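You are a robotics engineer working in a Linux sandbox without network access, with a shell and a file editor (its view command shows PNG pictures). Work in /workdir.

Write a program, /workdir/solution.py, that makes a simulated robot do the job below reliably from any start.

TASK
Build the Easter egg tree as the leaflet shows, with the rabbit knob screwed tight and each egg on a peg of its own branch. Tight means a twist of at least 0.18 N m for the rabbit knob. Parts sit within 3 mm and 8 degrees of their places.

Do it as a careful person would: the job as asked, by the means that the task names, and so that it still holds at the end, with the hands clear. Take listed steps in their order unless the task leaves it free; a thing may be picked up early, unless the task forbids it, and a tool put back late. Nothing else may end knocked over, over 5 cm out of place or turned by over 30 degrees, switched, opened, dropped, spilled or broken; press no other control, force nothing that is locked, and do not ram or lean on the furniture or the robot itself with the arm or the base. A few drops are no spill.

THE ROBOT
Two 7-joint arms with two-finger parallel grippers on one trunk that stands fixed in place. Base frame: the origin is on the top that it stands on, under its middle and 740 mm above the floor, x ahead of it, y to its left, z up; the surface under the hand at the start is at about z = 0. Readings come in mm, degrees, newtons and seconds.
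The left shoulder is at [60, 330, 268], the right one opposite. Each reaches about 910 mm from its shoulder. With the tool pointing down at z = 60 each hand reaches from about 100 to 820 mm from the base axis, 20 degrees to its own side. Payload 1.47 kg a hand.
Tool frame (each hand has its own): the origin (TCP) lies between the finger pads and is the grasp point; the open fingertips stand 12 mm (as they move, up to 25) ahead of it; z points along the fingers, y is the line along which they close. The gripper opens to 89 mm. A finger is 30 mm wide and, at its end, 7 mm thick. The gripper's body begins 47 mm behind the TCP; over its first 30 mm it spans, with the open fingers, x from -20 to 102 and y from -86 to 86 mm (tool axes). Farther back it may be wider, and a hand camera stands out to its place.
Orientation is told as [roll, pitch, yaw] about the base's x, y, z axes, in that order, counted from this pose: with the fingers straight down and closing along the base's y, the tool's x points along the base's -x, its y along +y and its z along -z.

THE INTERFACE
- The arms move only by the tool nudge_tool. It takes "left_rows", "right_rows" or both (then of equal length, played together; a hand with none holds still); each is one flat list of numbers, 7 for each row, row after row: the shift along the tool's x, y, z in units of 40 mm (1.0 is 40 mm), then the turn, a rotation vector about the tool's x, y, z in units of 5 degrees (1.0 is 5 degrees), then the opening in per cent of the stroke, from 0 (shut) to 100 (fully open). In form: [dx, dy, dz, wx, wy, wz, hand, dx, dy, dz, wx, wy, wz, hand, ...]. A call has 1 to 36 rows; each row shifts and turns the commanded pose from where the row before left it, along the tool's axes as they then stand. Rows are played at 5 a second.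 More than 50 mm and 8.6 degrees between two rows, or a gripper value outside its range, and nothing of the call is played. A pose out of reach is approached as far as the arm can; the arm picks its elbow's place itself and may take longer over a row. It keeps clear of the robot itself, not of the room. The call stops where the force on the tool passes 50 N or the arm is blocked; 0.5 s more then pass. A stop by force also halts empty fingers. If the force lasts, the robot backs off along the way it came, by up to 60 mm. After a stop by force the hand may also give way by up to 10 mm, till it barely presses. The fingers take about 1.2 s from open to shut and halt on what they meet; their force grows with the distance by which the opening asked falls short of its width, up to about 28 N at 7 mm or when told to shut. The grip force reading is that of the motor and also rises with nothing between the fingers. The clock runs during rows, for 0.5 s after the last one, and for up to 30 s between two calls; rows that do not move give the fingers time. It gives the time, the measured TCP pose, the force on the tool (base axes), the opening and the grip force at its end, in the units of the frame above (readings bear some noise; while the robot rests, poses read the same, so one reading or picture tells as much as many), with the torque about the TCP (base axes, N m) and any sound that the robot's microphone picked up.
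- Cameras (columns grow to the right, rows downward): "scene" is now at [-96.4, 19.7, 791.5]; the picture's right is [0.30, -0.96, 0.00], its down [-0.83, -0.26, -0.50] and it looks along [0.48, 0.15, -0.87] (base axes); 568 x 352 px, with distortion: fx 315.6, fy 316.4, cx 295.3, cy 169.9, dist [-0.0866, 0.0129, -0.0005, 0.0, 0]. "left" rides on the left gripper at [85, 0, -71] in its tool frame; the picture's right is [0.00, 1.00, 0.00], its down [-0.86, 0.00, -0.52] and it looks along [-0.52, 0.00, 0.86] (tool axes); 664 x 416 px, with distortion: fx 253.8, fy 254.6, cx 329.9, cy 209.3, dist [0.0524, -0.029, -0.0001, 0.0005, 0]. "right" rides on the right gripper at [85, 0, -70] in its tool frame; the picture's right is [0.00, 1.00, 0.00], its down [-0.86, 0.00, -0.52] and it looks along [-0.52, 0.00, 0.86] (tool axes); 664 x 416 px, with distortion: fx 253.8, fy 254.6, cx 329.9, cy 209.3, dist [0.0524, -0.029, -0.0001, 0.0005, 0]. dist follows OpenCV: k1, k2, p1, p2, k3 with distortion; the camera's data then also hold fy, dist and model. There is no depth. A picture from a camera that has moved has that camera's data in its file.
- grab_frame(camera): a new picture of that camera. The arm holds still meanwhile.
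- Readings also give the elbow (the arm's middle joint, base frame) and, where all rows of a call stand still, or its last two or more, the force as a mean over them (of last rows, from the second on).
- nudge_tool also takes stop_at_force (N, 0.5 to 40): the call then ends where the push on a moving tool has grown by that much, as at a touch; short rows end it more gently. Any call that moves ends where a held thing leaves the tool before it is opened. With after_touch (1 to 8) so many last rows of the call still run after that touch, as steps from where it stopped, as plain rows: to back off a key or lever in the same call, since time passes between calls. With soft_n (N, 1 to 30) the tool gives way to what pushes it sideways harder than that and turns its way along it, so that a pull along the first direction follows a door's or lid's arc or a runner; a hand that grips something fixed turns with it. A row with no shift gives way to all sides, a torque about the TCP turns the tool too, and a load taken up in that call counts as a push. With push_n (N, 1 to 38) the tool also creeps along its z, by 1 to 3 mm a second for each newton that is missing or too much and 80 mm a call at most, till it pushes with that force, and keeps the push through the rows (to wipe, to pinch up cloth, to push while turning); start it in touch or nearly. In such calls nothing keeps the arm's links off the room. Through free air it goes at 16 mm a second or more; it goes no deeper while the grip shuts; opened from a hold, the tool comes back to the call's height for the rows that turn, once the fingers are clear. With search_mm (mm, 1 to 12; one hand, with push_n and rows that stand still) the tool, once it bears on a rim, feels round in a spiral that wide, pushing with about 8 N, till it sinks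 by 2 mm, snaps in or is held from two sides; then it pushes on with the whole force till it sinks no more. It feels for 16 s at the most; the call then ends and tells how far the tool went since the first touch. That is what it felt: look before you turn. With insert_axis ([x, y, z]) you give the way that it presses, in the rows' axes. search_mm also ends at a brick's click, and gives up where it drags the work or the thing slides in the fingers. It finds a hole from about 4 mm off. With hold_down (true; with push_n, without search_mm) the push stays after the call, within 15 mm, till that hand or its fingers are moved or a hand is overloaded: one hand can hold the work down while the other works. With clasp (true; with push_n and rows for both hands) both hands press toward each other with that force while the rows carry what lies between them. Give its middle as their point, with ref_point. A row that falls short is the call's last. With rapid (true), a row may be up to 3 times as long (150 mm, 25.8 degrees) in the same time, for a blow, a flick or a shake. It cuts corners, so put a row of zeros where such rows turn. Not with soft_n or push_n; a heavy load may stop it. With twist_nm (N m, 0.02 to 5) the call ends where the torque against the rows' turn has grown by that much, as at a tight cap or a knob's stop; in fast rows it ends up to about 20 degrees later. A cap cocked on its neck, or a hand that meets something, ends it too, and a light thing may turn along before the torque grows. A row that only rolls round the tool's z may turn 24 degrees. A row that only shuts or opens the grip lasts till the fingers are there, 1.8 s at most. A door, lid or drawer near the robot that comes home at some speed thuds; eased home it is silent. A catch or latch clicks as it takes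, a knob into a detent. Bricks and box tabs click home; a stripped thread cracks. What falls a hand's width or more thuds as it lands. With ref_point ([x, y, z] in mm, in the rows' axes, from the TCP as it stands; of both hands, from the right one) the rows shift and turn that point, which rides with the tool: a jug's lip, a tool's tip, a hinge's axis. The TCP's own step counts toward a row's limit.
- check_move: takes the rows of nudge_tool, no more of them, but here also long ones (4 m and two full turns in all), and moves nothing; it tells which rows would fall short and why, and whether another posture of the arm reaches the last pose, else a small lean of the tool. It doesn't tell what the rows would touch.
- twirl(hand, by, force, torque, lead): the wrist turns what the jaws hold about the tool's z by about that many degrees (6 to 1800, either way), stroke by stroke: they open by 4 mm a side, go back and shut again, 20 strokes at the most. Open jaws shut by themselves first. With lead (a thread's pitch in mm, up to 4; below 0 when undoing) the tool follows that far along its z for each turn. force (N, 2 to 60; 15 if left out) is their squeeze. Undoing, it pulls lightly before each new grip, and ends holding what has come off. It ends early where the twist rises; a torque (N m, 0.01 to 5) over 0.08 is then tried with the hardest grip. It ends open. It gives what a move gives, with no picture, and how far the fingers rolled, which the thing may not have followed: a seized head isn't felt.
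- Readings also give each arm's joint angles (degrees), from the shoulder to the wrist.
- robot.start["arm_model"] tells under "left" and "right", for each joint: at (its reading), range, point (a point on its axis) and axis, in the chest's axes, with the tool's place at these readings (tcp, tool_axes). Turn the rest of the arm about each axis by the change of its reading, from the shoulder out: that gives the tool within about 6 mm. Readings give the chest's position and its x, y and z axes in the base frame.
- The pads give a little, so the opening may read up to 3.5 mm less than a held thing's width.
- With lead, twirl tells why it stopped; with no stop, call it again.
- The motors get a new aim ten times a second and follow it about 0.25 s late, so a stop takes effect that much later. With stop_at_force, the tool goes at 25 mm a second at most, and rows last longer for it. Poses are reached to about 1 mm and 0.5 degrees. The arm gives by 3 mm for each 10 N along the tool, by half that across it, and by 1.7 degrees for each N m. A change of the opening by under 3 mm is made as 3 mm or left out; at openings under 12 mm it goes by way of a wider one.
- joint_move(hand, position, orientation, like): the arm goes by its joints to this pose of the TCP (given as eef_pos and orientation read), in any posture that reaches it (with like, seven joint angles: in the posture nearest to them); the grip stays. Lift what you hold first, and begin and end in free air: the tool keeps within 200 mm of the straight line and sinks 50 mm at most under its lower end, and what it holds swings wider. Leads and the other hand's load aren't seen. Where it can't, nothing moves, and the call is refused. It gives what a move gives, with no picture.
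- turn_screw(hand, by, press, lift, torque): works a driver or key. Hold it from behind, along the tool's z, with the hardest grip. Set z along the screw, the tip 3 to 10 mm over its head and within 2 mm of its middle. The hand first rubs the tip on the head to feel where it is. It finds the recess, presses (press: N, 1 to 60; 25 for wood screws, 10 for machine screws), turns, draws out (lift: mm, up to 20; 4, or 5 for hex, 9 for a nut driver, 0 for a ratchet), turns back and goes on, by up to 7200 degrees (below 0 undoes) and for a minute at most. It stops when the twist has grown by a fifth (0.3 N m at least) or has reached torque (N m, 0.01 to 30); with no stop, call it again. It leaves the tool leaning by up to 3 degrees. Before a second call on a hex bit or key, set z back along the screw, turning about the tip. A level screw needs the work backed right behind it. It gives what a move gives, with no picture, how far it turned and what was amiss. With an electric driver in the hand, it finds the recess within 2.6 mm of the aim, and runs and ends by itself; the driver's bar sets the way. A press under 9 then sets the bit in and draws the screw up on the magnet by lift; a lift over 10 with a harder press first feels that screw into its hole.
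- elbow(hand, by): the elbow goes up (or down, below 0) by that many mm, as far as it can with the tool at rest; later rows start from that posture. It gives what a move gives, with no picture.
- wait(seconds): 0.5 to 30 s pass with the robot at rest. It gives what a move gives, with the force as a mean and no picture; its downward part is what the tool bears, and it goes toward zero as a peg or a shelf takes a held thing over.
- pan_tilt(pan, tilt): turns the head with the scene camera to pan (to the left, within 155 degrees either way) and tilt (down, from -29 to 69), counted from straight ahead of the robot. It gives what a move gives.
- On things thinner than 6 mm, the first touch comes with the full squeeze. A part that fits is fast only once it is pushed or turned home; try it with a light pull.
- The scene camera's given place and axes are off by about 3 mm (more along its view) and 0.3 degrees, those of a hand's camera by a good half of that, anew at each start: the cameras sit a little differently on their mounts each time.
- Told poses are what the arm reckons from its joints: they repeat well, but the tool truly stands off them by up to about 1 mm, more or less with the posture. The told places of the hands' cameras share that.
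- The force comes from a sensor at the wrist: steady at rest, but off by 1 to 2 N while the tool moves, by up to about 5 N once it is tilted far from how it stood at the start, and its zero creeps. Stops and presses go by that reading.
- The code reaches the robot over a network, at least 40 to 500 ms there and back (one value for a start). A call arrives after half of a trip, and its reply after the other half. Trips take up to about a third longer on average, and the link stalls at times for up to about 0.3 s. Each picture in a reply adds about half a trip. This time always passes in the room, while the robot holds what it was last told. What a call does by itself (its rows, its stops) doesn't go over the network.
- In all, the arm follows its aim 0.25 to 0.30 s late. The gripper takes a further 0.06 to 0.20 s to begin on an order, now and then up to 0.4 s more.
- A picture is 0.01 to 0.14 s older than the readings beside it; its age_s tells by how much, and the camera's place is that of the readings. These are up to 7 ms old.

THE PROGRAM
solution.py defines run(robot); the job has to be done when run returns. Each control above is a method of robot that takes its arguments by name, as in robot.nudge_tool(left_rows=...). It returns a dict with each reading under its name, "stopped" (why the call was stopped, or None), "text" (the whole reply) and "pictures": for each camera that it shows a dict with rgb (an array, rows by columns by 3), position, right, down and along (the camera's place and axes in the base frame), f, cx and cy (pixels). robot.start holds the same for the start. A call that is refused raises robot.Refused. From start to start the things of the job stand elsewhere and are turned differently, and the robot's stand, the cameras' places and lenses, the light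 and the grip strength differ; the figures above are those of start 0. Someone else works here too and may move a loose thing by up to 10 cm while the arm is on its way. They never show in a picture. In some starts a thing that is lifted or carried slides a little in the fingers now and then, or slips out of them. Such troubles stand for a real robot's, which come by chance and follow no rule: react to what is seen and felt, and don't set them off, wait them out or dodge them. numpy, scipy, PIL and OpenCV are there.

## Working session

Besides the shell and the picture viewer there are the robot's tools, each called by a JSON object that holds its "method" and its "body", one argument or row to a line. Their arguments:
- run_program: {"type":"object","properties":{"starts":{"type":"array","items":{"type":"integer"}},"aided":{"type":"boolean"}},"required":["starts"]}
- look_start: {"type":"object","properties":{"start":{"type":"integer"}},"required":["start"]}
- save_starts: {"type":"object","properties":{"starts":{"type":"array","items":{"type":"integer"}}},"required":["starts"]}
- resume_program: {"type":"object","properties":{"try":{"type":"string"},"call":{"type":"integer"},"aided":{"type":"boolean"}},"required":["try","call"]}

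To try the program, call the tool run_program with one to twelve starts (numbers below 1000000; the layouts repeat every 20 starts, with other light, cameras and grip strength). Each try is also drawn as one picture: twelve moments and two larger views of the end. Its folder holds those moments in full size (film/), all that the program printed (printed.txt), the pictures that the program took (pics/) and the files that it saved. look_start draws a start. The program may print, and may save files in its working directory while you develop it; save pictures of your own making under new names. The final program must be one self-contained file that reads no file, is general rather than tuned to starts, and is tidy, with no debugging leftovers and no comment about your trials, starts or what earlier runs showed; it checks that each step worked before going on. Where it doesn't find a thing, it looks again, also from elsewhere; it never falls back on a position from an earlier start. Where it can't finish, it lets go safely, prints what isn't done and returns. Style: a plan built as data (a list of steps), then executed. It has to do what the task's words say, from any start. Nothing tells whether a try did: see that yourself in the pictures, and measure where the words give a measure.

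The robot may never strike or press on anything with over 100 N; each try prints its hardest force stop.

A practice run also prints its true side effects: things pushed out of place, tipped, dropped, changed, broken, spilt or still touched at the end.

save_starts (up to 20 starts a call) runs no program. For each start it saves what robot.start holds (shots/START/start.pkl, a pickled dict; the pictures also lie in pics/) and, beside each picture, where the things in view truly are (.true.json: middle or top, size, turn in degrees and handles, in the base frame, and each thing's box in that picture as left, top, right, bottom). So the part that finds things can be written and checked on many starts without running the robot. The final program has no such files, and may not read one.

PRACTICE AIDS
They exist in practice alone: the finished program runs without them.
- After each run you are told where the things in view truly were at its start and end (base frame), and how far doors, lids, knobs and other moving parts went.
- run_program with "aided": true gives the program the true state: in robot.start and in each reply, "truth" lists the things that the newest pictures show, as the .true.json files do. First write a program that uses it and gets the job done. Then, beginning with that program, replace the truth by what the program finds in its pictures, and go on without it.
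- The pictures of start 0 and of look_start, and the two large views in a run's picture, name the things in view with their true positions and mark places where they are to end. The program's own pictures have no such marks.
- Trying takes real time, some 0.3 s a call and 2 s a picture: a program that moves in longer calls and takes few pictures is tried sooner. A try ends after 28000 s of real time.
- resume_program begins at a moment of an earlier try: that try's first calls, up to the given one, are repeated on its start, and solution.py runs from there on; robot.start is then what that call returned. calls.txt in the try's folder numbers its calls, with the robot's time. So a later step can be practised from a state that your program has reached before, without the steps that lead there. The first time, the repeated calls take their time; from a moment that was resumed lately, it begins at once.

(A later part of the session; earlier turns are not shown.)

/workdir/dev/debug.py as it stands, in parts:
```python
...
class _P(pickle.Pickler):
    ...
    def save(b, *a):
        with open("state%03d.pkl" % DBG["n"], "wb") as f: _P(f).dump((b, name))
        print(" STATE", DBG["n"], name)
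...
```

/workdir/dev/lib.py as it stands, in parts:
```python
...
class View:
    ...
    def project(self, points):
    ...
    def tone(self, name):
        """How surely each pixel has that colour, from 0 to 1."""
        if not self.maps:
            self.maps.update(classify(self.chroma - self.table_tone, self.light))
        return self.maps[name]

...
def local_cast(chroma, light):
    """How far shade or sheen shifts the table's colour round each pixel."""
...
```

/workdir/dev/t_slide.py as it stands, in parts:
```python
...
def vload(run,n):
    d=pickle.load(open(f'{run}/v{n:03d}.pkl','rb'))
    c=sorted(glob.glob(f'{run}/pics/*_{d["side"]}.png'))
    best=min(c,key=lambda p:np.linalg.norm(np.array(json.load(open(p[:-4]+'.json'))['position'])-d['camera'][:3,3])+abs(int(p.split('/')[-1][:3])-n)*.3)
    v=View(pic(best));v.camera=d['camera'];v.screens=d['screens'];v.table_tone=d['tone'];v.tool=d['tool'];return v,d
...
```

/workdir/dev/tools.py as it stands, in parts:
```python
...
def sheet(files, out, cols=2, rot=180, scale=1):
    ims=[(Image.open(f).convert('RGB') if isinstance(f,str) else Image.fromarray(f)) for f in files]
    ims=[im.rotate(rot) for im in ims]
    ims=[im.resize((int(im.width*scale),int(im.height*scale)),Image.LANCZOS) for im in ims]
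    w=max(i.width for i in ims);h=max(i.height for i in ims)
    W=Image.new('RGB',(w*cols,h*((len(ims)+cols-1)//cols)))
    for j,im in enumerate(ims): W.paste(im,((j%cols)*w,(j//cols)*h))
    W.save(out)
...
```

```bash
cd /workdir/dev && sed -n '/PICK #55 /,/PICK #70 /p;/PICK #259 /,/PICK #309 /p' ../runs/021_start28/log.txt | grep -v "lag" | cut -c1-220; ls ../runs/021_start28/pics | tr '\n' ' '
```

```text
 PICK #55 t=128 rabbit knob [257.  81.  16.] left c=10.7 off=-20 lean=-65 roll=-45>-86 J3=0 aside=60 to [222.  -0.  27.]
  #56 t=132 nudge r n=8  p=[287.8, 159.2, 360.2] o=[0.0, -0.1, -166.5] F=[0.0, -0.2, 0.1] M=[0.04, -0.01, 0.01] w=28.8 q=[59, 14, 7, 78, -2, 88, 53] 
  #57 t=135 joint r n=0  p=[274.8, -702.1, 389.8] o=[-0.2, 0.0, 120.0] F=[0.1, 0.1, 0.2] M=[-0.01, 0.02, 0.01] w=28.8 q=[-58, -8, -2, 99, 0, 89, 0] 
  #58 t=138 joint l n=0  p=[254.3, 68.2, 360.3] o=[-0.1, -0.2, 81.6] F=[0.6, 0.1, 0.2] M=[0.0, 0.07, 0.0] w=88.8 q=[53, -29, 0, 122, 0, 87, -45] 
  #59 t=142 nudge l n=13  p=[254.7, 66.5, 94.1] o=[0.1, -24.7, 81.8] F=[0.6, -0.4, 0.3] M=[0.05, 0.08, 0.04] w=88.8 q=[51, 1, 11, 139, -16, 62, -25] 
  #60 picture left
   seen bead 360.0 4.8; blue egg 459.8 109.2; blue egg 141.6 16.3; rabbit knob 257.6 78.2 lying
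  #61 t=144 nudge l n=4  p=[256.3, 64.2, 73.8] o=[0.1, -24.7, 84.1] F=[0.1, 0.0, 0.3] M=[-0.01, 0.01, 0.0] w=47.5 q=[51, 5, 11, 138, -17, 59, -22] 
  #62 t=146 nudge l n=9 {'stop_at_force': 5} p=[256.4, 64.7, 35.5] o=[0.2, -25.3, 83.5] F=[0.2, -0.4, 0.1] M=[0.06, 0.03, 0.02] w=47.5 q=[51, 11, 10, 139, -20, 53, -20] 
  #63 t=148 nudge l n=2  p=[256.4, 64.6, 35.8] o=[0.2, -25.2, 83.5] F=[0.4, -0.3, 1.1] M=[0.05, 0.03, 0.02] w=31.5 q=[51, 11, 10, 139, -20, 53, -20] 
  #64 t=149 nudge l n=4  p=[256.8, 64.9, 94.3] o=[0.2, -25.2, 83.5] F=[0.2, -0.4, 0.4] M=[0.02, 0.03, 0.02] w=31.2 q=[50, 2, 12, 138, -16, 63, -24] 
  #65 t=154 nudge l n=19  p=[223.0, -1.2, 88.0] o=[0.0, 65.4, 30.3] F=[0.6, -0.1, 0.0] M=[0.02, 0.02, 0.01] w=31.2 q=[55, 22, -23, 132, 61, 86, -159] 
  #66 picture left
 L #66 load s=0.83 n=50 k=1 moved [ 0.1  0.1  1.1 -0.   0.2 -0. ] err None None
  #67 t=156 nudge l n=4  p=[223.6, -1.7, 47.7] o=[-0.4, 65.0, 30.3] F=[0.3, -0.2, 0.2] M=[0.04, -0.02, 0.01] w=31.2 q=[54, 29, -21, 130, 63, 84, -164] 
  #68 t=158 nudge l n=10 {'stop_at_force': 2.5} p=[222.4, 0.6, 28.8] o=[-0.4, 65.1, 29.8] F=[0.7, -0.3, 0.9] M=[0.04, -0.01, -0.01] w=31.2 q=[53, 32, -20, 129, 64, 83, -166] stopped in row 9 (left hand): TOUCH
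  #69 t=160 nudge l n=2  p=[222.3, 0.6, 28.8] o=[-0.5, 65.0, 29.8] F=[0.5, -0.2, 0.3] M=[0.03, 0.01, -0.01] w=47.2 q=[53, 32, -20, 129, 64, 83, -166] 
  #70 t=161 nudge l n=5  p=[223.1, 0.8, 104.3] o=[-0.5, 65.0, 29.8] F=[0.2, -0.2, 0.1] M=[0.02, 0.01, 0.03] w=47.2 q=[53, 19, -21, 133, 59, 85, -157] 
Done: make room
 STATE 70 thread
 PICK #70 t=161 longest branch [499. 406.   7.] left c=10.8 off=76 lean=-0 roll=166>35 J3=-0 aside=60 to [374. 207.  67.]
 PICK #259 t=595 rabbit knob [206. -10.  14.] left c=2.7 off=0 lean=-0 roll=-23>-46 J3=0 aside=60 to [307. 187. 228.]
  #260 t=598 nudge l n=8  p=[309.8, 183.5, 360.2] o=[-0.3, -0.1, 103.6] F=[0.2, -0.4, -0.1] M=[0.05, 0.03, 0.0] w=43.5 q=[10, -38, 14, 127, 8, 90, -56] 
  #261 t=600 joint l n=0  p=[206.9, -10.3, 359.8] o=[-0.1, -0.1, 90.2] F=[0.4, -0.3, 0.0] M=[0.05, 0.06, 0.01] w=43.5 q=[65, -20, 1, 116, 0, 85, -24] 
  #262 t=604 nudge l n=12  p=[205.5, -10.2, 121.6] o=[0.2, 0.1, 90.2] F=[0.2, -0.8, 0.2] M=[0.11, 0.02, 0.0] w=88.5 q=[63, -10, 4, 146, 1, 43, -24] 
  #263 picture left
   seen blue egg 142.0 16.0; yellow egg 244.3 -77.5
Setback in step 'screw on rabbit knob': the rabbit knob is not where it was seen
 STATE 263 recover
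  #264 picture left
 C #264 rabbit knob none colour 0.00 contrast 0.00 share 0.00 dz 0.0
   seen pink egg 380.6 -86.2; blue egg 463.0 106.2; blue egg 141.9 15.9; yellow egg 244.3 -77.6; rabbit knob 204.9 -5.5 lying
  #265 t=608 nudge l n=12  p=[205.2, -9.5, 360.2] o=[0.2, 0.1, 90.2] F=[0.3, 0.1, 0.0] M=[-0.03, 0.03, 0.0] w=88.5 q=[64, -21, 2, 116, 1, 85, -24] 
  #266 t=612 joint l n=0  p=[275.2, 703.3, 390.5] o=[-0.1, 0.2, -119.9] F=[0.5, -0.5, 0.1] M=[0.07, 0.07, 0.01] w=88.5 q=[-59, -8, -1, 99, 0, 89, 0] 
  #267 t=613 pan_t r n=0 {'pan': 0, 'tilt': 62} p=[275.2, -702.4, 390.2] o=[-0.1, -0.2, 119.9] F=[0.0, -0.3, 0.0] M=[0.05, 0.02, 0.0] w=48.0 q=[-59, -8, -1, 99, 0, 89, 0] 
  #268 picture scene
   seen pink egg 380.6 -86.2; pink egg 415.0 -177.8; blue egg 463.0 106.2; yellow egg 244.3 -77.6; yellow egg 578.1 -107.4; purple egg 430.4 -261.0; rabbit knob 377.4 167.5 lying; rabbit knob 204.9 -5.5 lying; purple egg
 STATE 268 screw_on
 PICK #268 t=613 rabbit knob [205.  -5.  16.] left c=6.7 off=-19 lean=-60 roll=62>-64 J3=-0 aside=60 to [ 243. -197.   29.]
  #269 t=619 joint l n=0  p=[219.1, -6.5, 359.4] o=[-0.2, -0.1, 177.0] F=[0.6, -0.4, 0.3] M=[0.05, 0.1, 0.01] w=88.5 q=[62, -20, 2, 115, 1, 85, 61] 
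  #270 t=623 nudge l n=13  p=[221.2, -7.0, 93.8] o=[0.4, -29.9, 177.0] F=[0.6, -0.3, 0.3] M=[0.03, 0.07, 0.0] w=88.5 q=[56, 9, -4, 131, 26, 63, 33] 
  #271 picture left
   seen blue egg 141.9 15.9; yellow egg 244.2 -75.9; rabbit knob 207.8 -8.2 lying
  #272 t=625 nudge l n=5  p=[223.7, -8.2, 73.9] o=[0.4, -29.9, -178.0] F=[0.5, 0.0, 0.4] M=[-0.02, 0.04, 0.02] w=46.8 q=[56, 10, -4, 133, 29, 59, 34] 
  #273 t=627 nudge l n=9 {'stop_at_force': 5} p=[223.0, -7.7, 35.4] o=[-0.2, -29.9, -177.7] F=[0.3, -0.5, 0.3] M=[0.06, 0.01, -0.02] w=46.8 q=[59, 16, -7, 133, 32, 55, 30] 
  #274 t=629 nudge l n=2  p=[223.0, -7.6, 35.4] o=[-0.2, -29.9, -177.7] F=[0.3, -0.6, 0.5] M=[0.06, 0.01, -0.01] w=31.2 q=[59, 16, -7, 133, 32, 55, 30] 
  #275 t=630 nudge l n=4  p=[223.5, -7.6, 94.3] o=[-0.1, -30.3, -177.6] F=[0.6, -0.4, 0.5] M=[0.04, 0.03, -0.01] w=31.2 q=[59, 8, -8, 132, 28, 62, 35] 
  #276 t=639 nudge l n=36  p=[243.5, -193.0, 157.2] o=[-0.2, 60.1, 45.0] F=[0.2, -0.3, -0.2] M=[0.0, 0.03, 0.01] w=31.2 q=[86, 26, -39, 115, 84, 77, -134] 
  #277 t=640 nudge l n=4  p=[244.4, -198.3, 89.5] o=[-0.1, 60.0, 45.0] F=[0.6, -0.2, 0.3] M=[0.05, 0.01, -0.01] w=31.2 q=[83, 36, -36, 113, 90, 78, -140] 
  #278 picture left
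 L #278 load s=0.66 n=51 k=245 moved [-0.2 -0.1  2.6 -0.  -2.8 -0. ] err [17.6  0.5 17.7] tilt 90 vs 2.9
  #279 t=643 nudge l n=4  p=[247.4, -195.6, 49.7] o=[-0.5, 63.0, 45.0] F=[0.3, -0.1, 0.0] M=[0.01, 0.02, 0.02] w=31.2 q=[79, 42, -32, 112, 94, 81, -146] 
  #280 t=646 nudge l n=10 {'stop_at_force': 2.5} p=[245.6, -194.5, 33.6] o=[-0.5, 63.0, 44.5] F=[0.7, -0.2, 1.0] M=[0.04, 0.01, -0.02] w=31.2 q=[78, 44, -31, 111, 94, 81, -148] stopped in row 8 (left hand): TOUCH
  #281 t=647 nudge l n=2  p=[245.6, -194.5, 33.6] o=[-0.5, 63.0, 44.5] F=[0.6, -0.2, 0.4] M=[0.04, 0.01, -0.01] w=46.8 q=[78, 44, -31, 111, 94, 81, -148] 
  #282 t=649 nudge l n=5  p=[245.0, -194.2, 108.7] o=[-0.6, 63.0, 44.4] F=[0.6, -0.3, 0.4] M=[0.05, 0.02, -0.02] w=46.8 q=[80, 33, -33, 114, 88, 79, -141] 
 PICK #282 t=649 rabbit knob [ 229. -211.   14.] left c=3.6 off=0 lean=-0 roll=132>134 J3=0 aside=60 to [307. 187. 228.]
  #283 t=652 nudge l n=14  p=[240.5, -179.1, 359.8] o=[-0.3, 0.0, 45.1] F=[0.3, -0.4, 0.0] M=[0.06, 0.04, 0.0] w=46.8 q=[109, 18, -48, 79, 13, 89, -73] 
  #284 t=657 joint l n=0  p=[221.6, -184.9, 360.1] o=[0.0, -0.1, -120.2] F=[0.9, -0.2, 0.1] M=[0.01, 0.13, 0.01] w=46.8 q=[74, 13, -1, 79, 0, 88, 132] 
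  #285 t=661 nudge l n=12  p=[229.4, -210.5, 121.5] o=[0.0, -0.1, -120.2] F=[0.6, 0.1, 0.3] M=[-0.03, 0.1, 0.01] w=88.8 q=[73, 25, 0, 102, 0, 53, 132] 
  #286 picture left
   seen purple egg 352.5 -250.6; purple egg 429.4 -258.5; rabbit knob 227.2 -205.8 lying
Setback in step 'screw on rabbit knob': the rabbit knob lies otherwise than it seemed
 STATE 286 recover
  #287 t=663 nudge l n=3  p=[230.0, -211.0, 151.4] o=[0.0, 0.1, -120.2] F=[0.6, -0.4, -0.4] M=[0.04, 0.09, 0.01] w=88.8 q=[73, 23, 0, 100, 0, 57, 132] 
  #288 t=664 nudge l n=3  p=[229.8, -211.0, 181.3] o=[0.0, 0.2, -120.2] F=[0.4, -0.3, 0.0] M=[0.04, 0.05, 0.01] w=88.8 q=[72, 21, 0, 98, 0, 62, 132] 
  #289 t=666 nudge l n=3  p=[229.7, -210.5, 211.3] o=[0.0, 0.2, -120.2] F=[0.5, -0.3, 0.0] M=[0.04, 0.07, 0.01] w=88.8 q=[72, 19, 0, 95, 0, 66, 132] 
  #290 t=667 nudge l n=3  p=[229.9, -210.8, 240.7] o=[0.0, 0.2, -120.2] F=[0.5, -0.2, 0.3] M=[0.01, 0.08, 0.0] w=88.8 q=[72, 18, 0, 91, 0, 71, 132] 
  #291 picture left
 C #291 rabbit knob none colour 0.00 contrast 0.00 share 0.00 dz 0.0
   seen purple egg 429.2 -258.2; purple egg 352.3 -250.4; rabbit knob 227.2 -205.8 lying; pink egg 414.8 -175.9; yellow egg 244.2 -75.9
  #292 t=670 nudge l n=9  p=[222.2, -185.8, 359.9] o=[0.0, 0.2, -120.2] F=[0.5, -0.4, 0.2] M=[0.04, 0.08, 0.0] w=88.8 q=[72, 14, 1, 78, 0, 88, 132] 
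  #293 t=674 joint l n=0  p=[274.9, 702.3, 390.6] o=[0.0, -0.2, -120.1] F=[0.7, -0.6, 0.1] M=[0.08, 0.1, 0.01] w=88.8 q=[-57, -8, -3, 99, 0, 89, 0] 
  #294 t=675 pan_t r n=0 {'pan': 0, 'tilt': 62} p=[275.3, -702.3, 390.2] o=[0.0, -0.2, 119.9] F=[0.1, 0.1, 0.1] M=[0.0, 0.04, -0.01] w=48.0 q=[-59, -8, -1, 99, 0, 89, 0] 
  #295 picture scene
   seen pink egg 380.6 -86.2; pink egg 414.8 -175.9; blue egg 463.0 106.2; yellow egg 244.2 -75.9; yellow egg 578.1 -107.4; purple egg 429.2 -258.2; rabbit knob 227.2 -205.8 lying; purple egg 352.3 -250.4
 STATE 295 screw_on
 PICK #295 t=675 rabbit knob [ 227. -206.   16.] left c=5.2 off=-18 lean=-55 roll=114>-64 J3=-0 aside=60 to [ 242. -198.   30.]
  #296 t=683 joint l n=0  p=[234.4, -181.4, 360.3] o=[0.0, 0.0, -137.2] F=[0.2, -0.3, 0.0] M=[0.04, 0.04, 0.0] w=88.8 q=[70, 14, 2, 78, 0, 88, 114] 
  #297 t=686 nudge l n=13  p=[239.6, -194.0, 92.2] o=[0.0, -34.9, -137.1] F=[0.2, -0.4, 0.1] M=[0.04, 0.03, 0.0] w=88.8 q=[55, 23, 7, 115, 48, 43, 67] 
  #298 picture left
   seen rabbit knob 228.5 -205.4 lying; purple egg 353.0 -251.3
  #299 t=688 nudge l n=4  p=[240.7, -193.8, 71.7] o=[0.0, -34.9, -137.4] F=[0.4, -0.3, -0.1] M=[0.01, 0.06, -0.01] w=46.8 q=[54, 26, 8, 115, 50, 42, 65] 
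  #300 t=691 nudge l n=9 {'stop_at_force': 5} p=[239.8, -194.7, 33.4] o=[0.0, -34.9, -137.9] F=[0.2, -0.2, 0.1] M=[0.01, 0.04, 0.01] w=46.8 q=[54, 31, 9, 114, 52, 39, 61] 
  #301 t=693 nudge l n=2  p=[240.8, -194.5, 33.1] o=[0.0, -34.9, -137.9] F=[0.1, -0.5, 0.1] M=[0.05, 0.02, -0.01] w=30.8 q=[54, 31, 9, 114, 52, 39, 61] 
  #302 t=694 nudge l n=4  p=[240.3, -193.6, 91.3] o=[0.0, -34.9, -137.9] F=[0.6, -0.3, -0.4] M=[0.01, 0.1, -0.03] w=30.8 q=[54, 24, 8, 115, 48, 44, 67] 
  #303 t=702 nudge l n=36  p=[236.0, -182.3, 325.4] o=[0.0, 55.0, 45.0] F=[0.4, 0.3, -0.8] M=[-0.07, 0.07, 0.06] w=30.8 q=[59, 4, -7, 110, 60, 72, -107] 
  #304 t=705 nudge l n=9  p=[240.9, -196.8, 90.5] o=[-0.1, 54.9, 44.9] F=[0.2, 0.0, 0.2] M=[0.01, 0.0, 0.03] w=30.8 q=[63, 28, -10, 115, 76, 61, -136] 
  #305 picture left
 L #305 load s=0.53 n=48 k=245 moved [-0.7  0.   1.1 -0.   0.2 -0. ] err [-0.6 -0.4  1.7] tilt 3 vs 0.3
  #306 t=708 nudge l n=4  p=[241.3, -197.2, 51.6] o=[-0.1, 54.9, 45.0] F=[1.0, -0.1, -0.4] M=[-0.02, 0.11, -0.03] w=30.8 q=[62, 34, -8, 113, 79, 60, -140] 
  #307 t=710 nudge l n=10 {'stop_at_force': 2.5} p=[242.9, -197.2, 33.2] o=[0.0, 54.9, 45.0] F=[0.3, -0.1, 0.7] M=[0.0, 0.03, 0.02] w=30.8 q=[61, 36, -7, 112, 80, 59, -142] stopped in row 9 (left hand): TOUCH
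  #308 t=712 nudge l n=2  p=[242.9, -197.2, 33.2] o=[-0.1, 54.9, 45.0] F=[0.3, 0.3, 0.3] M=[-0.01, 0.01, 0.05] w=47.2 q=[61, 36, -7, 112, 80, 59, -142] 
  #309 t=714 nudge l n=5  p=[242.8, -196.8, 108.7] o=[-0.1, 54.9, 44.9] F=[0.4, -0.2, 0.0] M=[0.0, 0.04, 0.0] w=47.2 q=[61, 26, -8, 115, 74, 61, -134] 
 PICK #309 t=714 rabbit knob [ 230. -210.   14.] left c=4.1 off=0 lean=-0 roll=-18>-16 J3=0 aside=60 to [307. 187. 228.]
000_left.json 000_left.png 000_right.json 000_right.png 000_scene.json 000_scene.png 007_scene.json 007_scene.png 009_left.json 009_left.png 013_right.json 013_right.png 017_left.json 017_left.png 021_right.json 021_right.png 025_left.json 025_left.png 029_right.json 029_right.png 033_left.json 033_left.png 037_right.json 037_right.png 041_left.json 041_left.png 045_right.json 045_right.png 049_left.json 049_left.png 053_right.json 053_right.png 057_left.json 057_left.png 062_right.json 062_right.png 072_right.json 072_right.png 079_left.json 079_left.png 086_left.json 086_left.png 097_left.json 097_left.png 104_left.json 104_left.png 119_left.json 119_left.png 124_left.json 124_left.png 131_left.json 131_left.png 139_left.json 139_left.png 144_left.json 144_left.png 150_left.json 150_left.png 170_left.json 170_left.png 190_left.json 190_left.png 192_left.json 192_left.png 201_scene.json 201_scene.png 204_right.json 204_right.png 211_right.json 211_right.png 222_right.json 222_right.png 227_left.json 227_left.png 234_left.json 234_left.png 243_left.json 243_left.png 248_left.json 248_left.png 255_left.json 255_left.png 263_left.json 263_left.png 269_right.json 269_right.png 275_right.json 275_right.png 282_right.json 282_right.png 287_left.json 287_left.png 293_left.json 293_left.png 302_left.json 302_left.png 306_left.json 306_left.png 307_left.json 307_left.png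 312_scene.json 312_scene.png 315_left.json 315_left.png 322_left.json 322_left.png 331_left.json 331_left.png 336_left.json 336_left.png 340_scene.json 340_scene.png 343_left.json 343_left.png 350_left.json 350_left.png 359_left.json 359_left.png 365_left.json 365_left.png 421_left.json 421_left.png 426_right.json 426_right.png 432_right.json 432_right.png 442_right.json 442_right.png 448_left.json 448_left.png 454_left.json 454_left.png 462_left.json 462_left.png 466_left.json 466_left.png 472_left.json 472_left.png 479_left.json 479_left.png 483_left.json 483_left.png 490_left.json 490_left.png 500_left.json 500_left.png 506_right.json 506_right.png 512_right.json 512_right.png 518_right.json 518_right.png 523_left.json 523_left.png 529_left.json 529_left.png 548_left.json 548_left.png 560_left.json 560_left.png 564_left.json 564_left.png 571_left.json 571_left.png 577_left.json 577_left.png 582_right.json 582_right.png 589_right.json 589_right.png 595_right.json 595_right.png 599_scene.json 599_scene.png 
```

```bash
cd /workdir/runs/021_start28/pics && python3 -c "
from PIL import Image
import sys
names=['072_right','079_left','086_left','306_left','315_left','322_left','331_left','343_left','350_left']
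S=Image.new('RGB',(664*3,416*3))
for k,n in enumerate(names): S.paste(Image.open(n+'.png').convert('RGB').point(lambda v:255*(v/255)**.75).rotate(180),(664*(k%3),416*(k//3)))
S.save('/workdir/pics/z.png')"; grep -c . ../calls.txt; sed -n '1,12p' ../calls.txt | cut -c1-150; sed -n '1,70p' ../log.txt | grep -v lag | cut -c1-260 | grep "seen\|STATE\|Done"
```

```text
542
1 6.0 s joint_move
2 8.3 s nudge_tool
3 12.1 s joint_move
4 13.5 s pan_tilt
5 13.6 s grab_frame
6 16.6 s joint_move
7 16.7 s grab_frame
8 19.7 s joint_move
9 21.9 s joint_move
10 22.0 s grab_frame
11 25.6 s joint_move
12 28.5 s joint_move
   seen pink egg 416.6 -183.9; pink egg 379.9 -92.7; blue egg 461.1 100.8; yellow egg 243.6 -82.7; yellow egg 580.8 -115.8; purple egg 354.0 -258.8; purple egg 431.4 -266.6; short branch 403.1 318.6; shortest branch 462.3 473.4; rabbit knob 257.6 73.7 lying; b
   seen pink egg 414.8 -179.7; pink egg 378.6 -88.6; blue egg 458.9 104.6; yellow egg 242.3 -78.8; yellow egg 577.2 -111.4; purple egg 352.1 -254.8; purple egg 429.6 -262.5; short branch 399.7 321.6; shortest branch 458.9 475.6; rabbit knob 255.5 77.0 lying; b
   seen pink egg 415.0 -177.8; blue egg 460.0 105.9; yellow egg 577.9 -109.9; purple egg 429.6 -260.7; bead 621.3 -258.6; pink egg 379.0 -87.3
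   seen pink egg 379.0 -87.3; pink egg 415.0 -177.8; blue egg 460.0 105.9; yellow egg 242.3 -78.8; yellow egg 577.9 -109.9; purple egg 352.1 -254.8; short branch 399.7 321.6; shortest branch 458.9 475.6; rabbit knob 255.5 77.0 lying; bead 244.2 -183.3; bead 35
   seen pink egg 379.0 -87.3; blue egg 461.8 108.7; blue egg 142.6 19.2; yellow egg 242.3 -78.8; shortest branch 461.9 480.7; short branch 402.4 326.1; long branch 184.5 482.2; rabbit knob 255.5 77.0 lying; bead 357.5 3.8; bead 244.2 -183.3
   seen pink egg 379.0 -87.3; pink egg 415.0 -177.8; blue egg 461.8 108.7; blue egg 140.1 20.5; yellow egg 242.3 -78.8; purple egg 430.3 -258.5; purple egg 353.4 -250.0; rabbit knob 255.5 77.0 lying; bead 357.5 3.8; bead 245.3 -178.7
   seen blue egg 462.7 107.2; blue egg 142.6 17.0; yellow egg 245.2 -76.5; short branch 402.4 326.1; shortest branch 461.9 480.7; rabbit knob 258.3 79.5 lying; bead 360.6 5.9; long branch 184.5 482.2
   seen pink egg 379.0 -87.3; pink egg 415.0 -177.8; blue egg 139.1 18.7; yellow egg 242.0 -75.0; purple egg 430.3 -258.5; purple egg 352.0 -250.2; rabbit knob 255.1 80.9 lying; bead 621.3 -258.6; bead 357.4 6.8; bead 244.3 -179.2
   seen pink egg 379.0 -87.3; blue egg 462.7 107.2; yellow egg 242.0 -75.0; purple egg 352.0 -250.2; purple egg 430.3 -258.5; shortest branch 460.2 481.4; short branch 402.4 326.1; long branch 182.6 482.7; bead 357.4 6.8; bead 266.6 226.4 lying; bead 244.3 -17
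   seen pink egg 415.0 -177.8; pink egg 379.0 -87.3; blue egg 462.7 107.2; yellow egg 577.9 -109.9; purple egg 430.3 -258.5; purple egg 352.0 -250.2; short branch 402.4 326.1; bead 621.3 -258.6; bead 357.4 6.8; rabbit knob 255.1 80.9 lying; shortest branch 460
   seen blue egg 142.2 18.6; yellow egg 244.5 -74.7; rabbit knob 257.7 81.2 lying; bead 247.1 -179.0; long branch 182.6 482.7
   seen blue egg 140.8 18.6; yellow egg 243.1 -75.1; rabbit knob 256.7 80.8 lying; bead 245.0 -179.1
   seen pink egg 379.0 -87.3; pink egg 415.0 -177.8; blue egg 462.7 107.2; yellow egg 577.9 -109.9; purple egg 430.3 -258.5; rabbit knob 256.7 80.8 lying; bead 357.4 6.8; bead 621.3 -258.6; short branch 399.7 323.1
   seen pink egg 379.0 -87.3; pink egg 415.0 -177.8; blue egg 462.7 107.2; yellow egg 577.9 -109.9; purple egg 430.4 -261.0; bead 357.4 6.8; bead 622.1 -258.9; shortest branch 460.2 481.4; purple egg 354.1 -252.6; short branch 399.7 323.1; yellow egg 243.1 -75
   seen pink egg 415.0 -177.8; pink egg 379.0 -87.3; blue egg 462.4 108.2; yellow egg 577.9 -109.9; yellow egg 243.1 -75.1; purple egg 430.4 -261.0; purple egg 354.1 -252.6; short branch 399.7 323.1; shortest branch 460.2 481.4; rabbit knob 256.7 80.8 lying; b
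   seen pink egg 379.0 -87.3; pink egg 415.0 -177.8; blue egg 459.8 109.2; yellow egg 578.1 -107.4; yellow egg 243.1 -75.1; purple egg 430.4 -261.0; purple egg 354.1 -252.6; short branch 399.7 323.1; rabbit knob 256.7 80.8 lying; bead 621.6 -255.4; bead 357.4 
   seen blue egg 140.8 18.6; yellow egg 243.1 -75.1; long branch 180.4 480.0; longest branch 499.5 406.4; short branch 399.7 323.1; shortest branch 458.3 479.1; rabbit knob 256.7 80.8 lying; bead 357.4 6.8; bead 245.0 -179.1
Done: survey
 STATE 43 site_foot
```

View /workdir/pics/z.png

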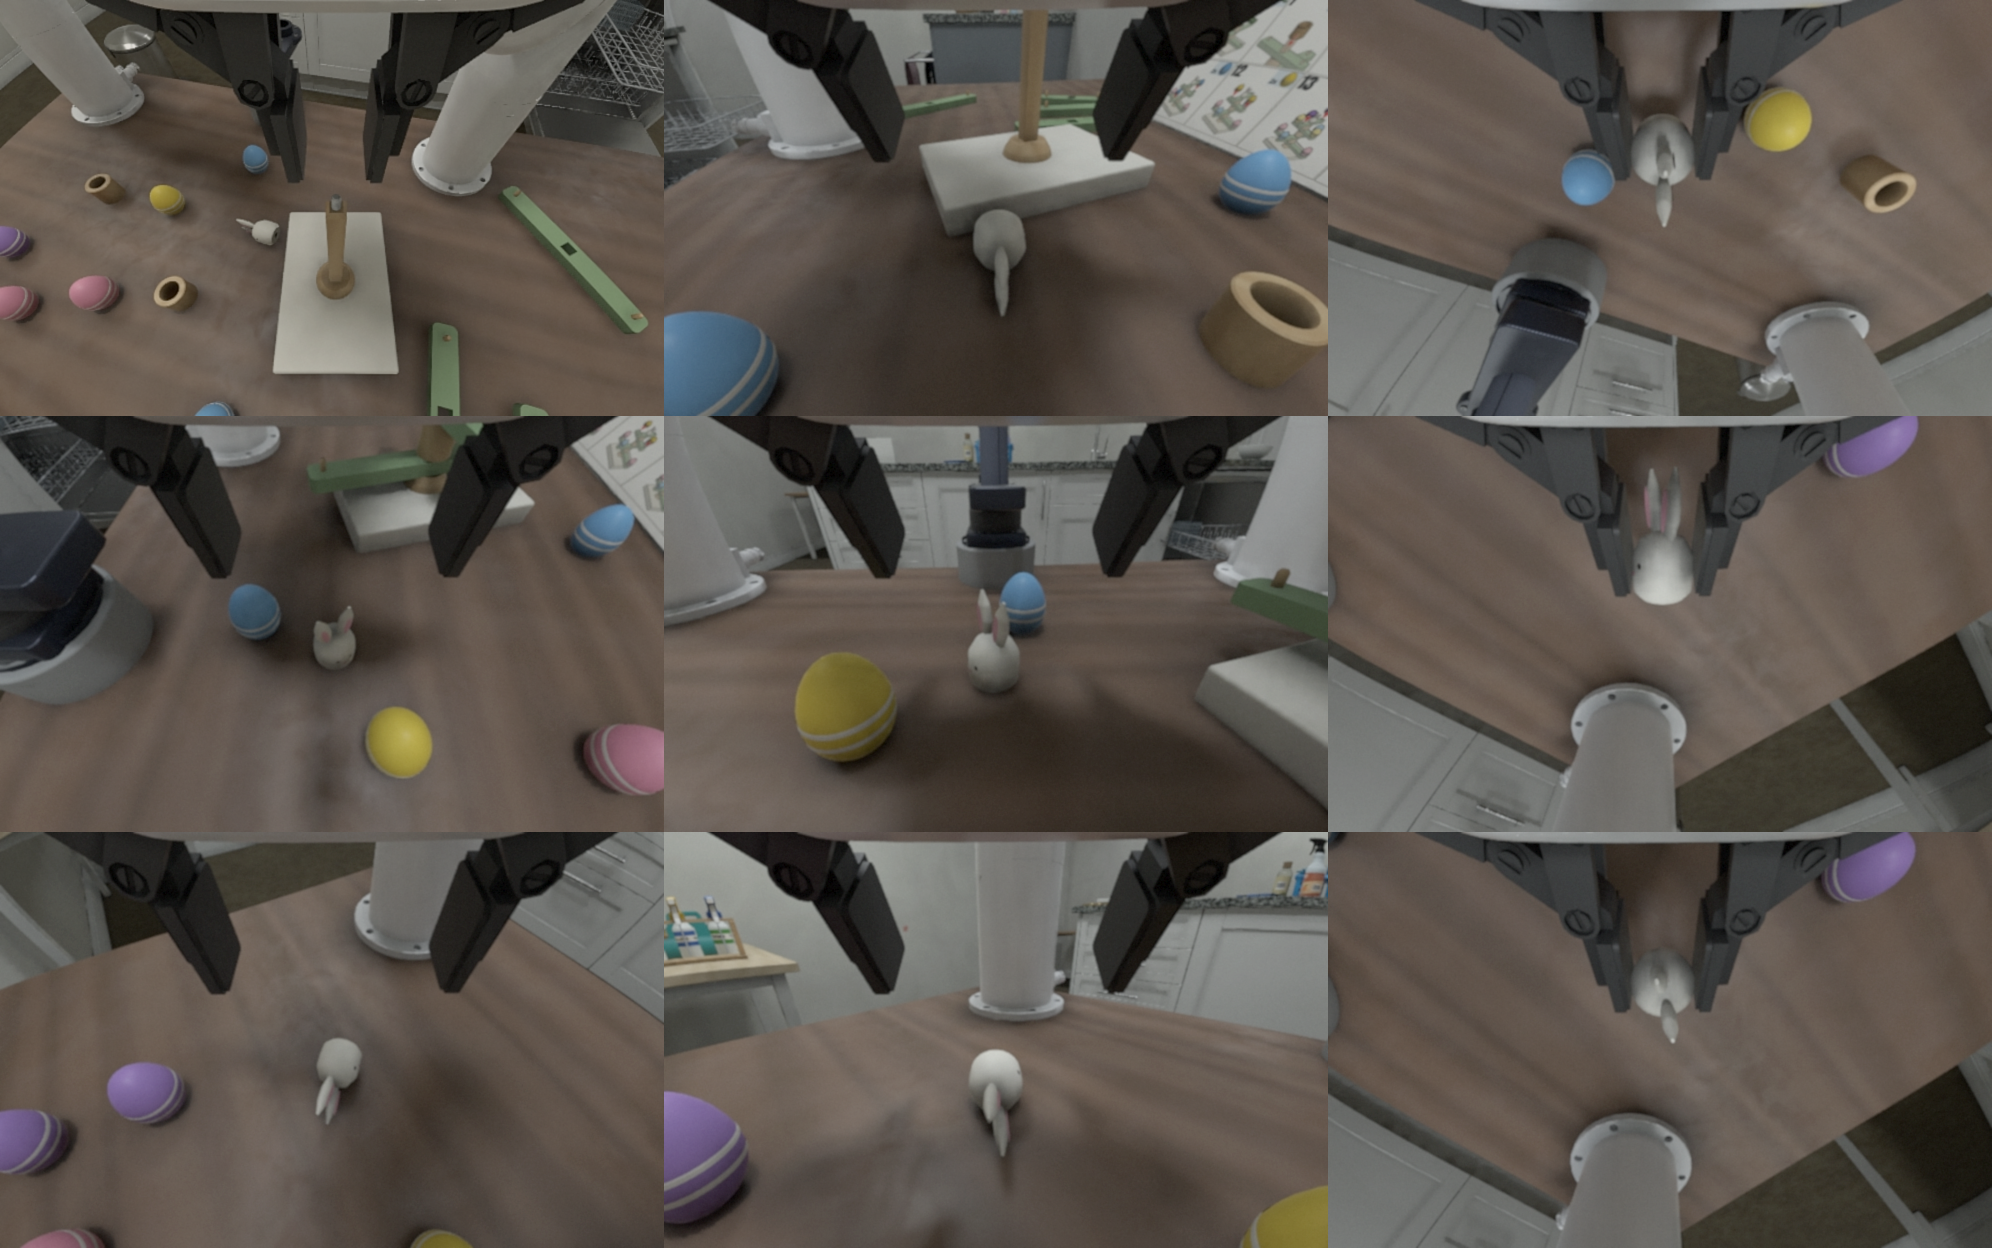

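```bash
cd /workdir/dev && cat t_id.py vt.py; for n in 263 264 271; do python3 t_id.py 021_start28 $n white; done
```

```text
from t_slide import *
run,n,tone=sys.argv[1],int(sys.argv[2]),sys.argv[3]
v,d=vload('/workdir/runs/'+run,n)
tb=Table(d['leaflet'])
for k,T,l in d['things']:
    if k=='foot': tb.foot=Thing(k,T)
_m=lib.measure
def m(t,*a,**k):
    s=_m(t,*a,**k)
    if t.shape.tone==tone: print('  ',t.kind,'up' if t.upright else 'ly',t.middle.round(),'->',s.thing.middle.round(1),'sup %.2f col %.2f con %.2f sh %.2f d %.0f'%(s.support,s.colour,s.contrast,s.share,s.thing.distance));S.append(s)
    return s
S=[];lib.measure=m
print([(t.kind,t.middle.round(),t.upright) for t in tb.observe(v) if t.shape.tone==tone])
sheet([draw(v,[(s.thing.pose,s.thing.shape.pieces[:1],[])],8,40) for s in S[:12]],'/workdir/pics/z.png',4)
import json,pickle,glob,sys,time
from PIL import Image
from lib import *
import tools
from tools import sheet, rot_of
np.set_printoptions(suppress=True,precision=2,linewidth=180)
def pic(png):
    d=json.load(open(png[:-4]+'.json'));d['rgb']=np.array(Image.open(png).convert('RGB'));return d
def toolpose(st,s): return pose(st[s+'_eef_pos'],rot_of(st[s+'_orientation']))
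def draw(view,items,S=3,crop=None,gamma=.8):
    im=cv2.resize((255*(view.rgb/255)**gamma).astype(np.uint8),None,fx=S,fy=S,interpolation=cv2.INTER_CUBIC);allp=[]
    for T,pieces,boxes in items:
        for p in pieces:
            pts,n=outline(view,apply(T,p.points))
            if not len(pts): continue
            ok=view.shows(pts,[(m,h-.6) for m,h in moved_boxes(T,boxes)])
            for (u,v) in view.project(pts[ok]):
                cv2.circle(im,(int(((u+.5)*S-.5)*16),int(((v+.5)*S-.5)*16)),12,(255,0,0) if p.sharp else (0,0,255),-1,cv2.LINE_AA,4);allp.append((u,v))
    if crop and not allp: return im[:crop*S,:crop*S]
    if crop and allp:
        c=np.clip(((np.min(allp,0)+np.max(allp,0))/2).astype(int),crop//2,view.size-crop//2);im=im[(c[1]-crop//2)*S:(c[1]+crop//2)*S,(c[0]-crop//2)*S:(c[0]+crop//2)*S]
    return im
   rabbit knob ly [ 49. -16.  16.] -> [ 42.1 -10.2  16. ] sup 0.27 col 1.00 con 0.55 sh 0.32 d 325
   rabbit knob ly [ 49. -16.  16.] -> [ 41.7 -10.7  16. ] sup 0.27 col 1.00 con 0.45 sh 0.30 d 325
   rabbit knob ly [ 49. -16.  16.] -> [ 49.  -16.7  16. ] sup 0.00 col 0.24 con 0.01 sh 0.45 d 325
   rabbit knob ly [ 49. -16.  16.] -> [ 48.5 -15.2  16. ] sup 0.00 col 0.25 con 0.07 sh 0.42 d 325
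   rabbit knob up [ 49. -16.  14.] -> [ 48.4 -16.2  14. ] sup 0.06 col 0.24 con 0.00 sh 0.45 d 329
   rabbit knob ly [259. 146.  16.] -> [258.1 143.1  16. ] sup 0.10 col 1.00 con 0.02 sh 1.00 d 480
   rabbit knob ly [259. 146.  16.] -> [258.8 146.3  16. ] sup 0.29 col 1.00 con 0.01 sh 1.00 d 480
   rabbit knob ly [259. 146.  16.] -> [258.7 142.3  16. ] sup 0.12 col 1.00 con 0.01 sh 1.00 d 480
   rabbit knob ly [259. 146.  16.] -> [257.  145.5  16. ] sup 0.16 col 1.00 con 0.01 sh 1.00 d 480
   rabbit knob up [259. 146.  14.] -> [258.6 144.1  14. ] sup 0.12 col 1.00 con 0.02 sh 1.00 d 484
   rabbit knob ly [206.  -2.  16.] -> [205.   -3.5  16. ] sup 0.29 col 0.42 con 0.35 sh 1.00 d 210
   rabbit knob ly [206.  -2.  16.] -> [206.5  -3.   16. ] sup 0.38 col 0.35 con 0.29 sh 1.00 d 210
   rabbit knob ly [206.  -2.  16.] -> [207.5  -8.2  16. ] sup 0.44 col 0.46 con 0.41 sh 1.00 d 210
   rabbit knob ly [206.  -2.  16.] -> [204.9  -4.2  16. ] sup 0.42 col 0.47 con 0.43 sh 1.00 d 210
   rabbit knob up [206.  -2.  14.] -> [204.8  -3.8  14. ] sup 0.33 col 0.44 con 0.39 sh 1.00 d 213
   rabbit knob ly [406. 152.  16.] -> [398.2 153.7  16. ] sup 0.40 col 1.00 con 1.00 sh 0.38 d 688
   rabbit knob ly [406. 152.  16.] -> [398.8 153.5  16. ] sup 0.55 col 0.71 con 0.71 sh 0.35 d 688
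   rabbit knob ly [406. 152.  16.] -> [400.5 156.3  16. ] sup 0.64 col 0.73 con 0.73 sh 0.42 d 688
   rabbit knob ly [406. 152.  16.] -> [395.6 153.2  16. ] sup 0.73 col 1.00 con 1.00 sh 0.42 d 688
   rabbit knob up [406. 152.  14.] -> [406.1 151.6  14. ] sup 0.00 col 0.00 con 0.00 sh 0.56 d 691
[]
   rabbit knob ly [ 48. -16.  16.] -> [ 42.8 -16.9  16. ] sup 0.08 col 0.85 con 0.43 sh 0.35 d 326
   rabbit knob ly [ 48. -16.  16.] -> [ 41.2 -11.8  16. ] sup 0.18 col 1.00 con 0.45 sh 0.30 d 326
   rabbit knob ly [ 48. -16.  16.] -> [ 48.7 -16.2  16. ] sup 0.00 col 0.25 con 0.06 sh 0.42 d 326
   rabbit knob ly [ 48. -16.  16.] -> [ 47.9 -16.4  16. ] sup 0.00 col 0.21 con 0.08 sh 0.39 d 326
   rabbit knob up [ 48. -16.  14.] -> [ 47.5 -16.5  14. ] sup 0.00 col 0.29 con 0.04 sh 0.42 d 330
   rabbit knob ly [258. 146.  16.] -> [257.8 143.6  16. ] sup 0.10 col 1.00 con 0.02 sh 1.00 d 480
   rabbit knob ly [258. 146.  16.] -> [258.8 146.1  16. ] sup 0.26 col 1.00 con 0.01 sh 1.00 d 480
   rabbit knob ly [258. 146.  16.] -> [259.1 142.1  16. ] sup 0.09 col 1.00 con 0.01 sh 1.00 d 480
   rabbit knob ly [258. 146.  16.] -> [256.4 145.2  16. ] sup 0.16 col 1.00 con 0.01 sh 1.00 d 480
   rabbit knob up [258. 146.  14.] -> [258.4 144.2  14. ] sup 0.12 col 1.00 con 0.02 sh 1.00 d 484
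   rabbit knob ly [206.  -2.  16.] -> [205.   -3.7  16. ] sup 0.23 col 0.43 con 0.36 sh 1.00 d 210
   rabbit knob ly [206.  -2.  16.] -> [206.5  -3.1  16. ] sup 0.35 col 0.35 con 0.29 sh 1.00 d 210
   rabbit knob ly [206.  -2.  16.] -> [207.5  -8.2  16. ] sup 0.42 col 0.46 con 0.41 sh 1.00 d 210
   rabbit knob ly [206.  -2.  16.] -> [204.9  -4.3  16. ] sup 0.40 col 0.46 con 0.43 sh 1.00 d 210
   rabbit knob up [206.  -2.  14.] -> [204.8  -3.9  14. ] sup 0.30 col 0.44 con 0.39 sh 1.00 d 213
   rabbit knob ly [406. 152.  16.] -> [397.8 153.2  16. ] sup 0.40 col 0.99 con 0.99 sh 0.38 d 687
   rabbit knob ly [406. 152.  16.] -> [397.8 153.   16. ] sup 0.45 col 0.85 con 0.85 sh 0.38 d 687
   rabbit knob ly [406. 152.  16.] -> [401.2 156.6  16. ] sup 0.64 col 0.72 con 0.72 sh 0.42 d 687
   rabbit knob ly [406. 152.  16.] -> [397.2 154.6  16. ] sup 0.73 col 1.00 con 1.00 sh 0.38 d 687
   rabbit knob up [406. 152.  14.] -> [402.6 158.4  14. ] sup 0.20 col 0.25 con 0.25 sh 0.19 d 691
[]
   foot up [ 12. -14.  12.] -> [ 6.9 -4.8 12. ] sup 0.06 col 0.38 con 0.01 sh 0.62 d 1008
   foot up [  53. -261.   12.] -> [  39.6 -273.1   12. ] sup 0.13 col 0.36 con 0.01 sh 0.60 d 1342
   rabbit knob ly [250. 128.  16.] -> [252.2 121.7  16. ] sup 0.08 col 1.00 con 0.16 sh 1.00 d 317
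   rabbit knob ly [250. 128.  16.] -> [251.9 119.6  16. ] sup 0.13 col 1.00 con 0.17 sh 1.00 d 317
   rabbit knob ly [250. 128.  16.] -> [251.9 119.6  16. ] sup 0.06 col 1.00 con 0.16 sh 1.00 d 317
   rabbit knob ly [250. 128.  16.] -> [252.5 120.   16. ] sup 0.04 col 1.00 con 0.15 sh 0.89 d 317
   rabbit knob up [250. 128.  14.] -> [252.  124.1  14. ] sup 0.13 col 1.00 con 0.19 sh 0.88 d 321
   rabbit knob ly [203.  -8.  16.] -> [206.6  -8.2  16. ] sup 0.58 col 0.69 con 0.64 sh 1.00 d 233
   rabbit knob ly [203.  -8.  16.] -> [207.6  -8.2  16. ] sup 0.50 col 0.72 con 0.65 sh 1.00 d 233
   rabbit knob ly [203.  -8.  16.] -> [202.8  -6.6  16. ] sup 0.47 col 0.86 con 0.74 sh 1.00 d 233
   rabbit knob ly [203.  -8.  16.] -> [205.6  -8.5  16. ] sup 0.30 col 0.77 con 0.69 sh 1.00 d 233
   rabbit knob up [203.  -8.  14.] -> [204.8  -8.4  14. ] sup 0.73 col 0.70 con 0.65 sh 1.00 d 236
   rabbit knob ly [145.  13.  16.] -> [136.1  10.1  16. ] sup 0.00 col 0.00 con 0.00 sh 0.00 d 401
   rabbit knob ly [145.  13.  16.] -> [137.6  13.7  16. ] sup 0.00 col 0.00 con 0.00 sh 0.00 d 401
   rabbit knob ly [145.  13.  16.] -> [149.   15.5  16. ] sup 0.33 col 0.05 con 0.05 sh 0.20 d 401
   rabbit knob ly [145.  13.  16.] -> [138.6   9.4  16. ] sup 0.00 col 0.00 con 0.00 sh 0.00 d 401
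   rabbit knob up [145.  13.  14.] -> [146.2  17.1  14. ] sup 0.50 col 0.29 con 0.23 sh 0.20 d 405
[('rabbit knob', array([205.,  -8.,  14.]), np.True_)]
```

```bash
cd /workdir/dev && cat > t_kn.py <<'E'
from t_slide import *
ims=[]
for a in sys.argv[1:]:
    run,n=a.split(':');v,d=vload(glob.glob('/workdir/runs/'+run+'*')[0],int(n))
    ks=[t for t in d['truth'] if 'knob' in t['name']]
    c=ks[0]['centre'] if ks else [T[:3,3] for k,T,l in d['things'] if 'knob' in k][0]
    print(a,ks and {k:ks[0][k] for k in ('centre','tilt','yaw')}, 'tone',v.table_tone)
    u=v.project(np.array(c,float)).astype(int);s=np.s_[max(u[1]-55,0):u[1]+55,max(u[0]-55,0):u[0]+55]
    ch=v.chroma-v.table_tone;cast=local_cast(ch,v.light)
    print('  at centre',ch[u[1]-3:u[1]+4,u[0]-3:u[0]+4].mean((0,1)),'cast',cast[u[1],u[0]],'light',v.light[u[1],u[0]],'round',ch[s][:,:15].mean((0,1)),v.light[s][:,:15].mean())
    up=lambda im:cv2.resize(im.astype(np.uint8),(440,440),interpolation=cv2.INTER_CUBIC)
    ims+= [up(255*(v.rgb[s]/255)**.7),up(255*np.dstack([v.tone('white')[s]]*3)),up(np.clip(128+500*np.dstack([ch[s][...,0],0*ch[s][...,0],ch[s][...,1]]),0,255))]
sheet(ims,'/workdir/pics/z.png',3)
E
python3 t_kn.py 021_start28:263 021_start28:271 021_start28:286
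```

```text
021_start28:263 [] tone [ 0.15 -0.13]
  at centre [-0.12  0.02] cast [-0.02 -0.  ] light 4.405423 round [ 0.01 -0.02] 3.8169022
021_start28:271 {'centre': [205.0, -10.0, 29.0], 'tilt': 0, 'yaw': 29.0} tone [ 0.15 -0.13]
  at centre [-0.13  0.09] cast [-0.  0.] light 4.756556 round [-0.12  0.08] 3.9595034
021_start28:286 {'centre': [239.0, -197.0, 15.0], 'tilt': 92, 'yaw': -38.0} tone [ 0.15 -0.13]
  at centre [-0.14  0.06] cast [-0.03  0.02] light 4.4793687 round [-0.01  0.01] 3.9463587
```

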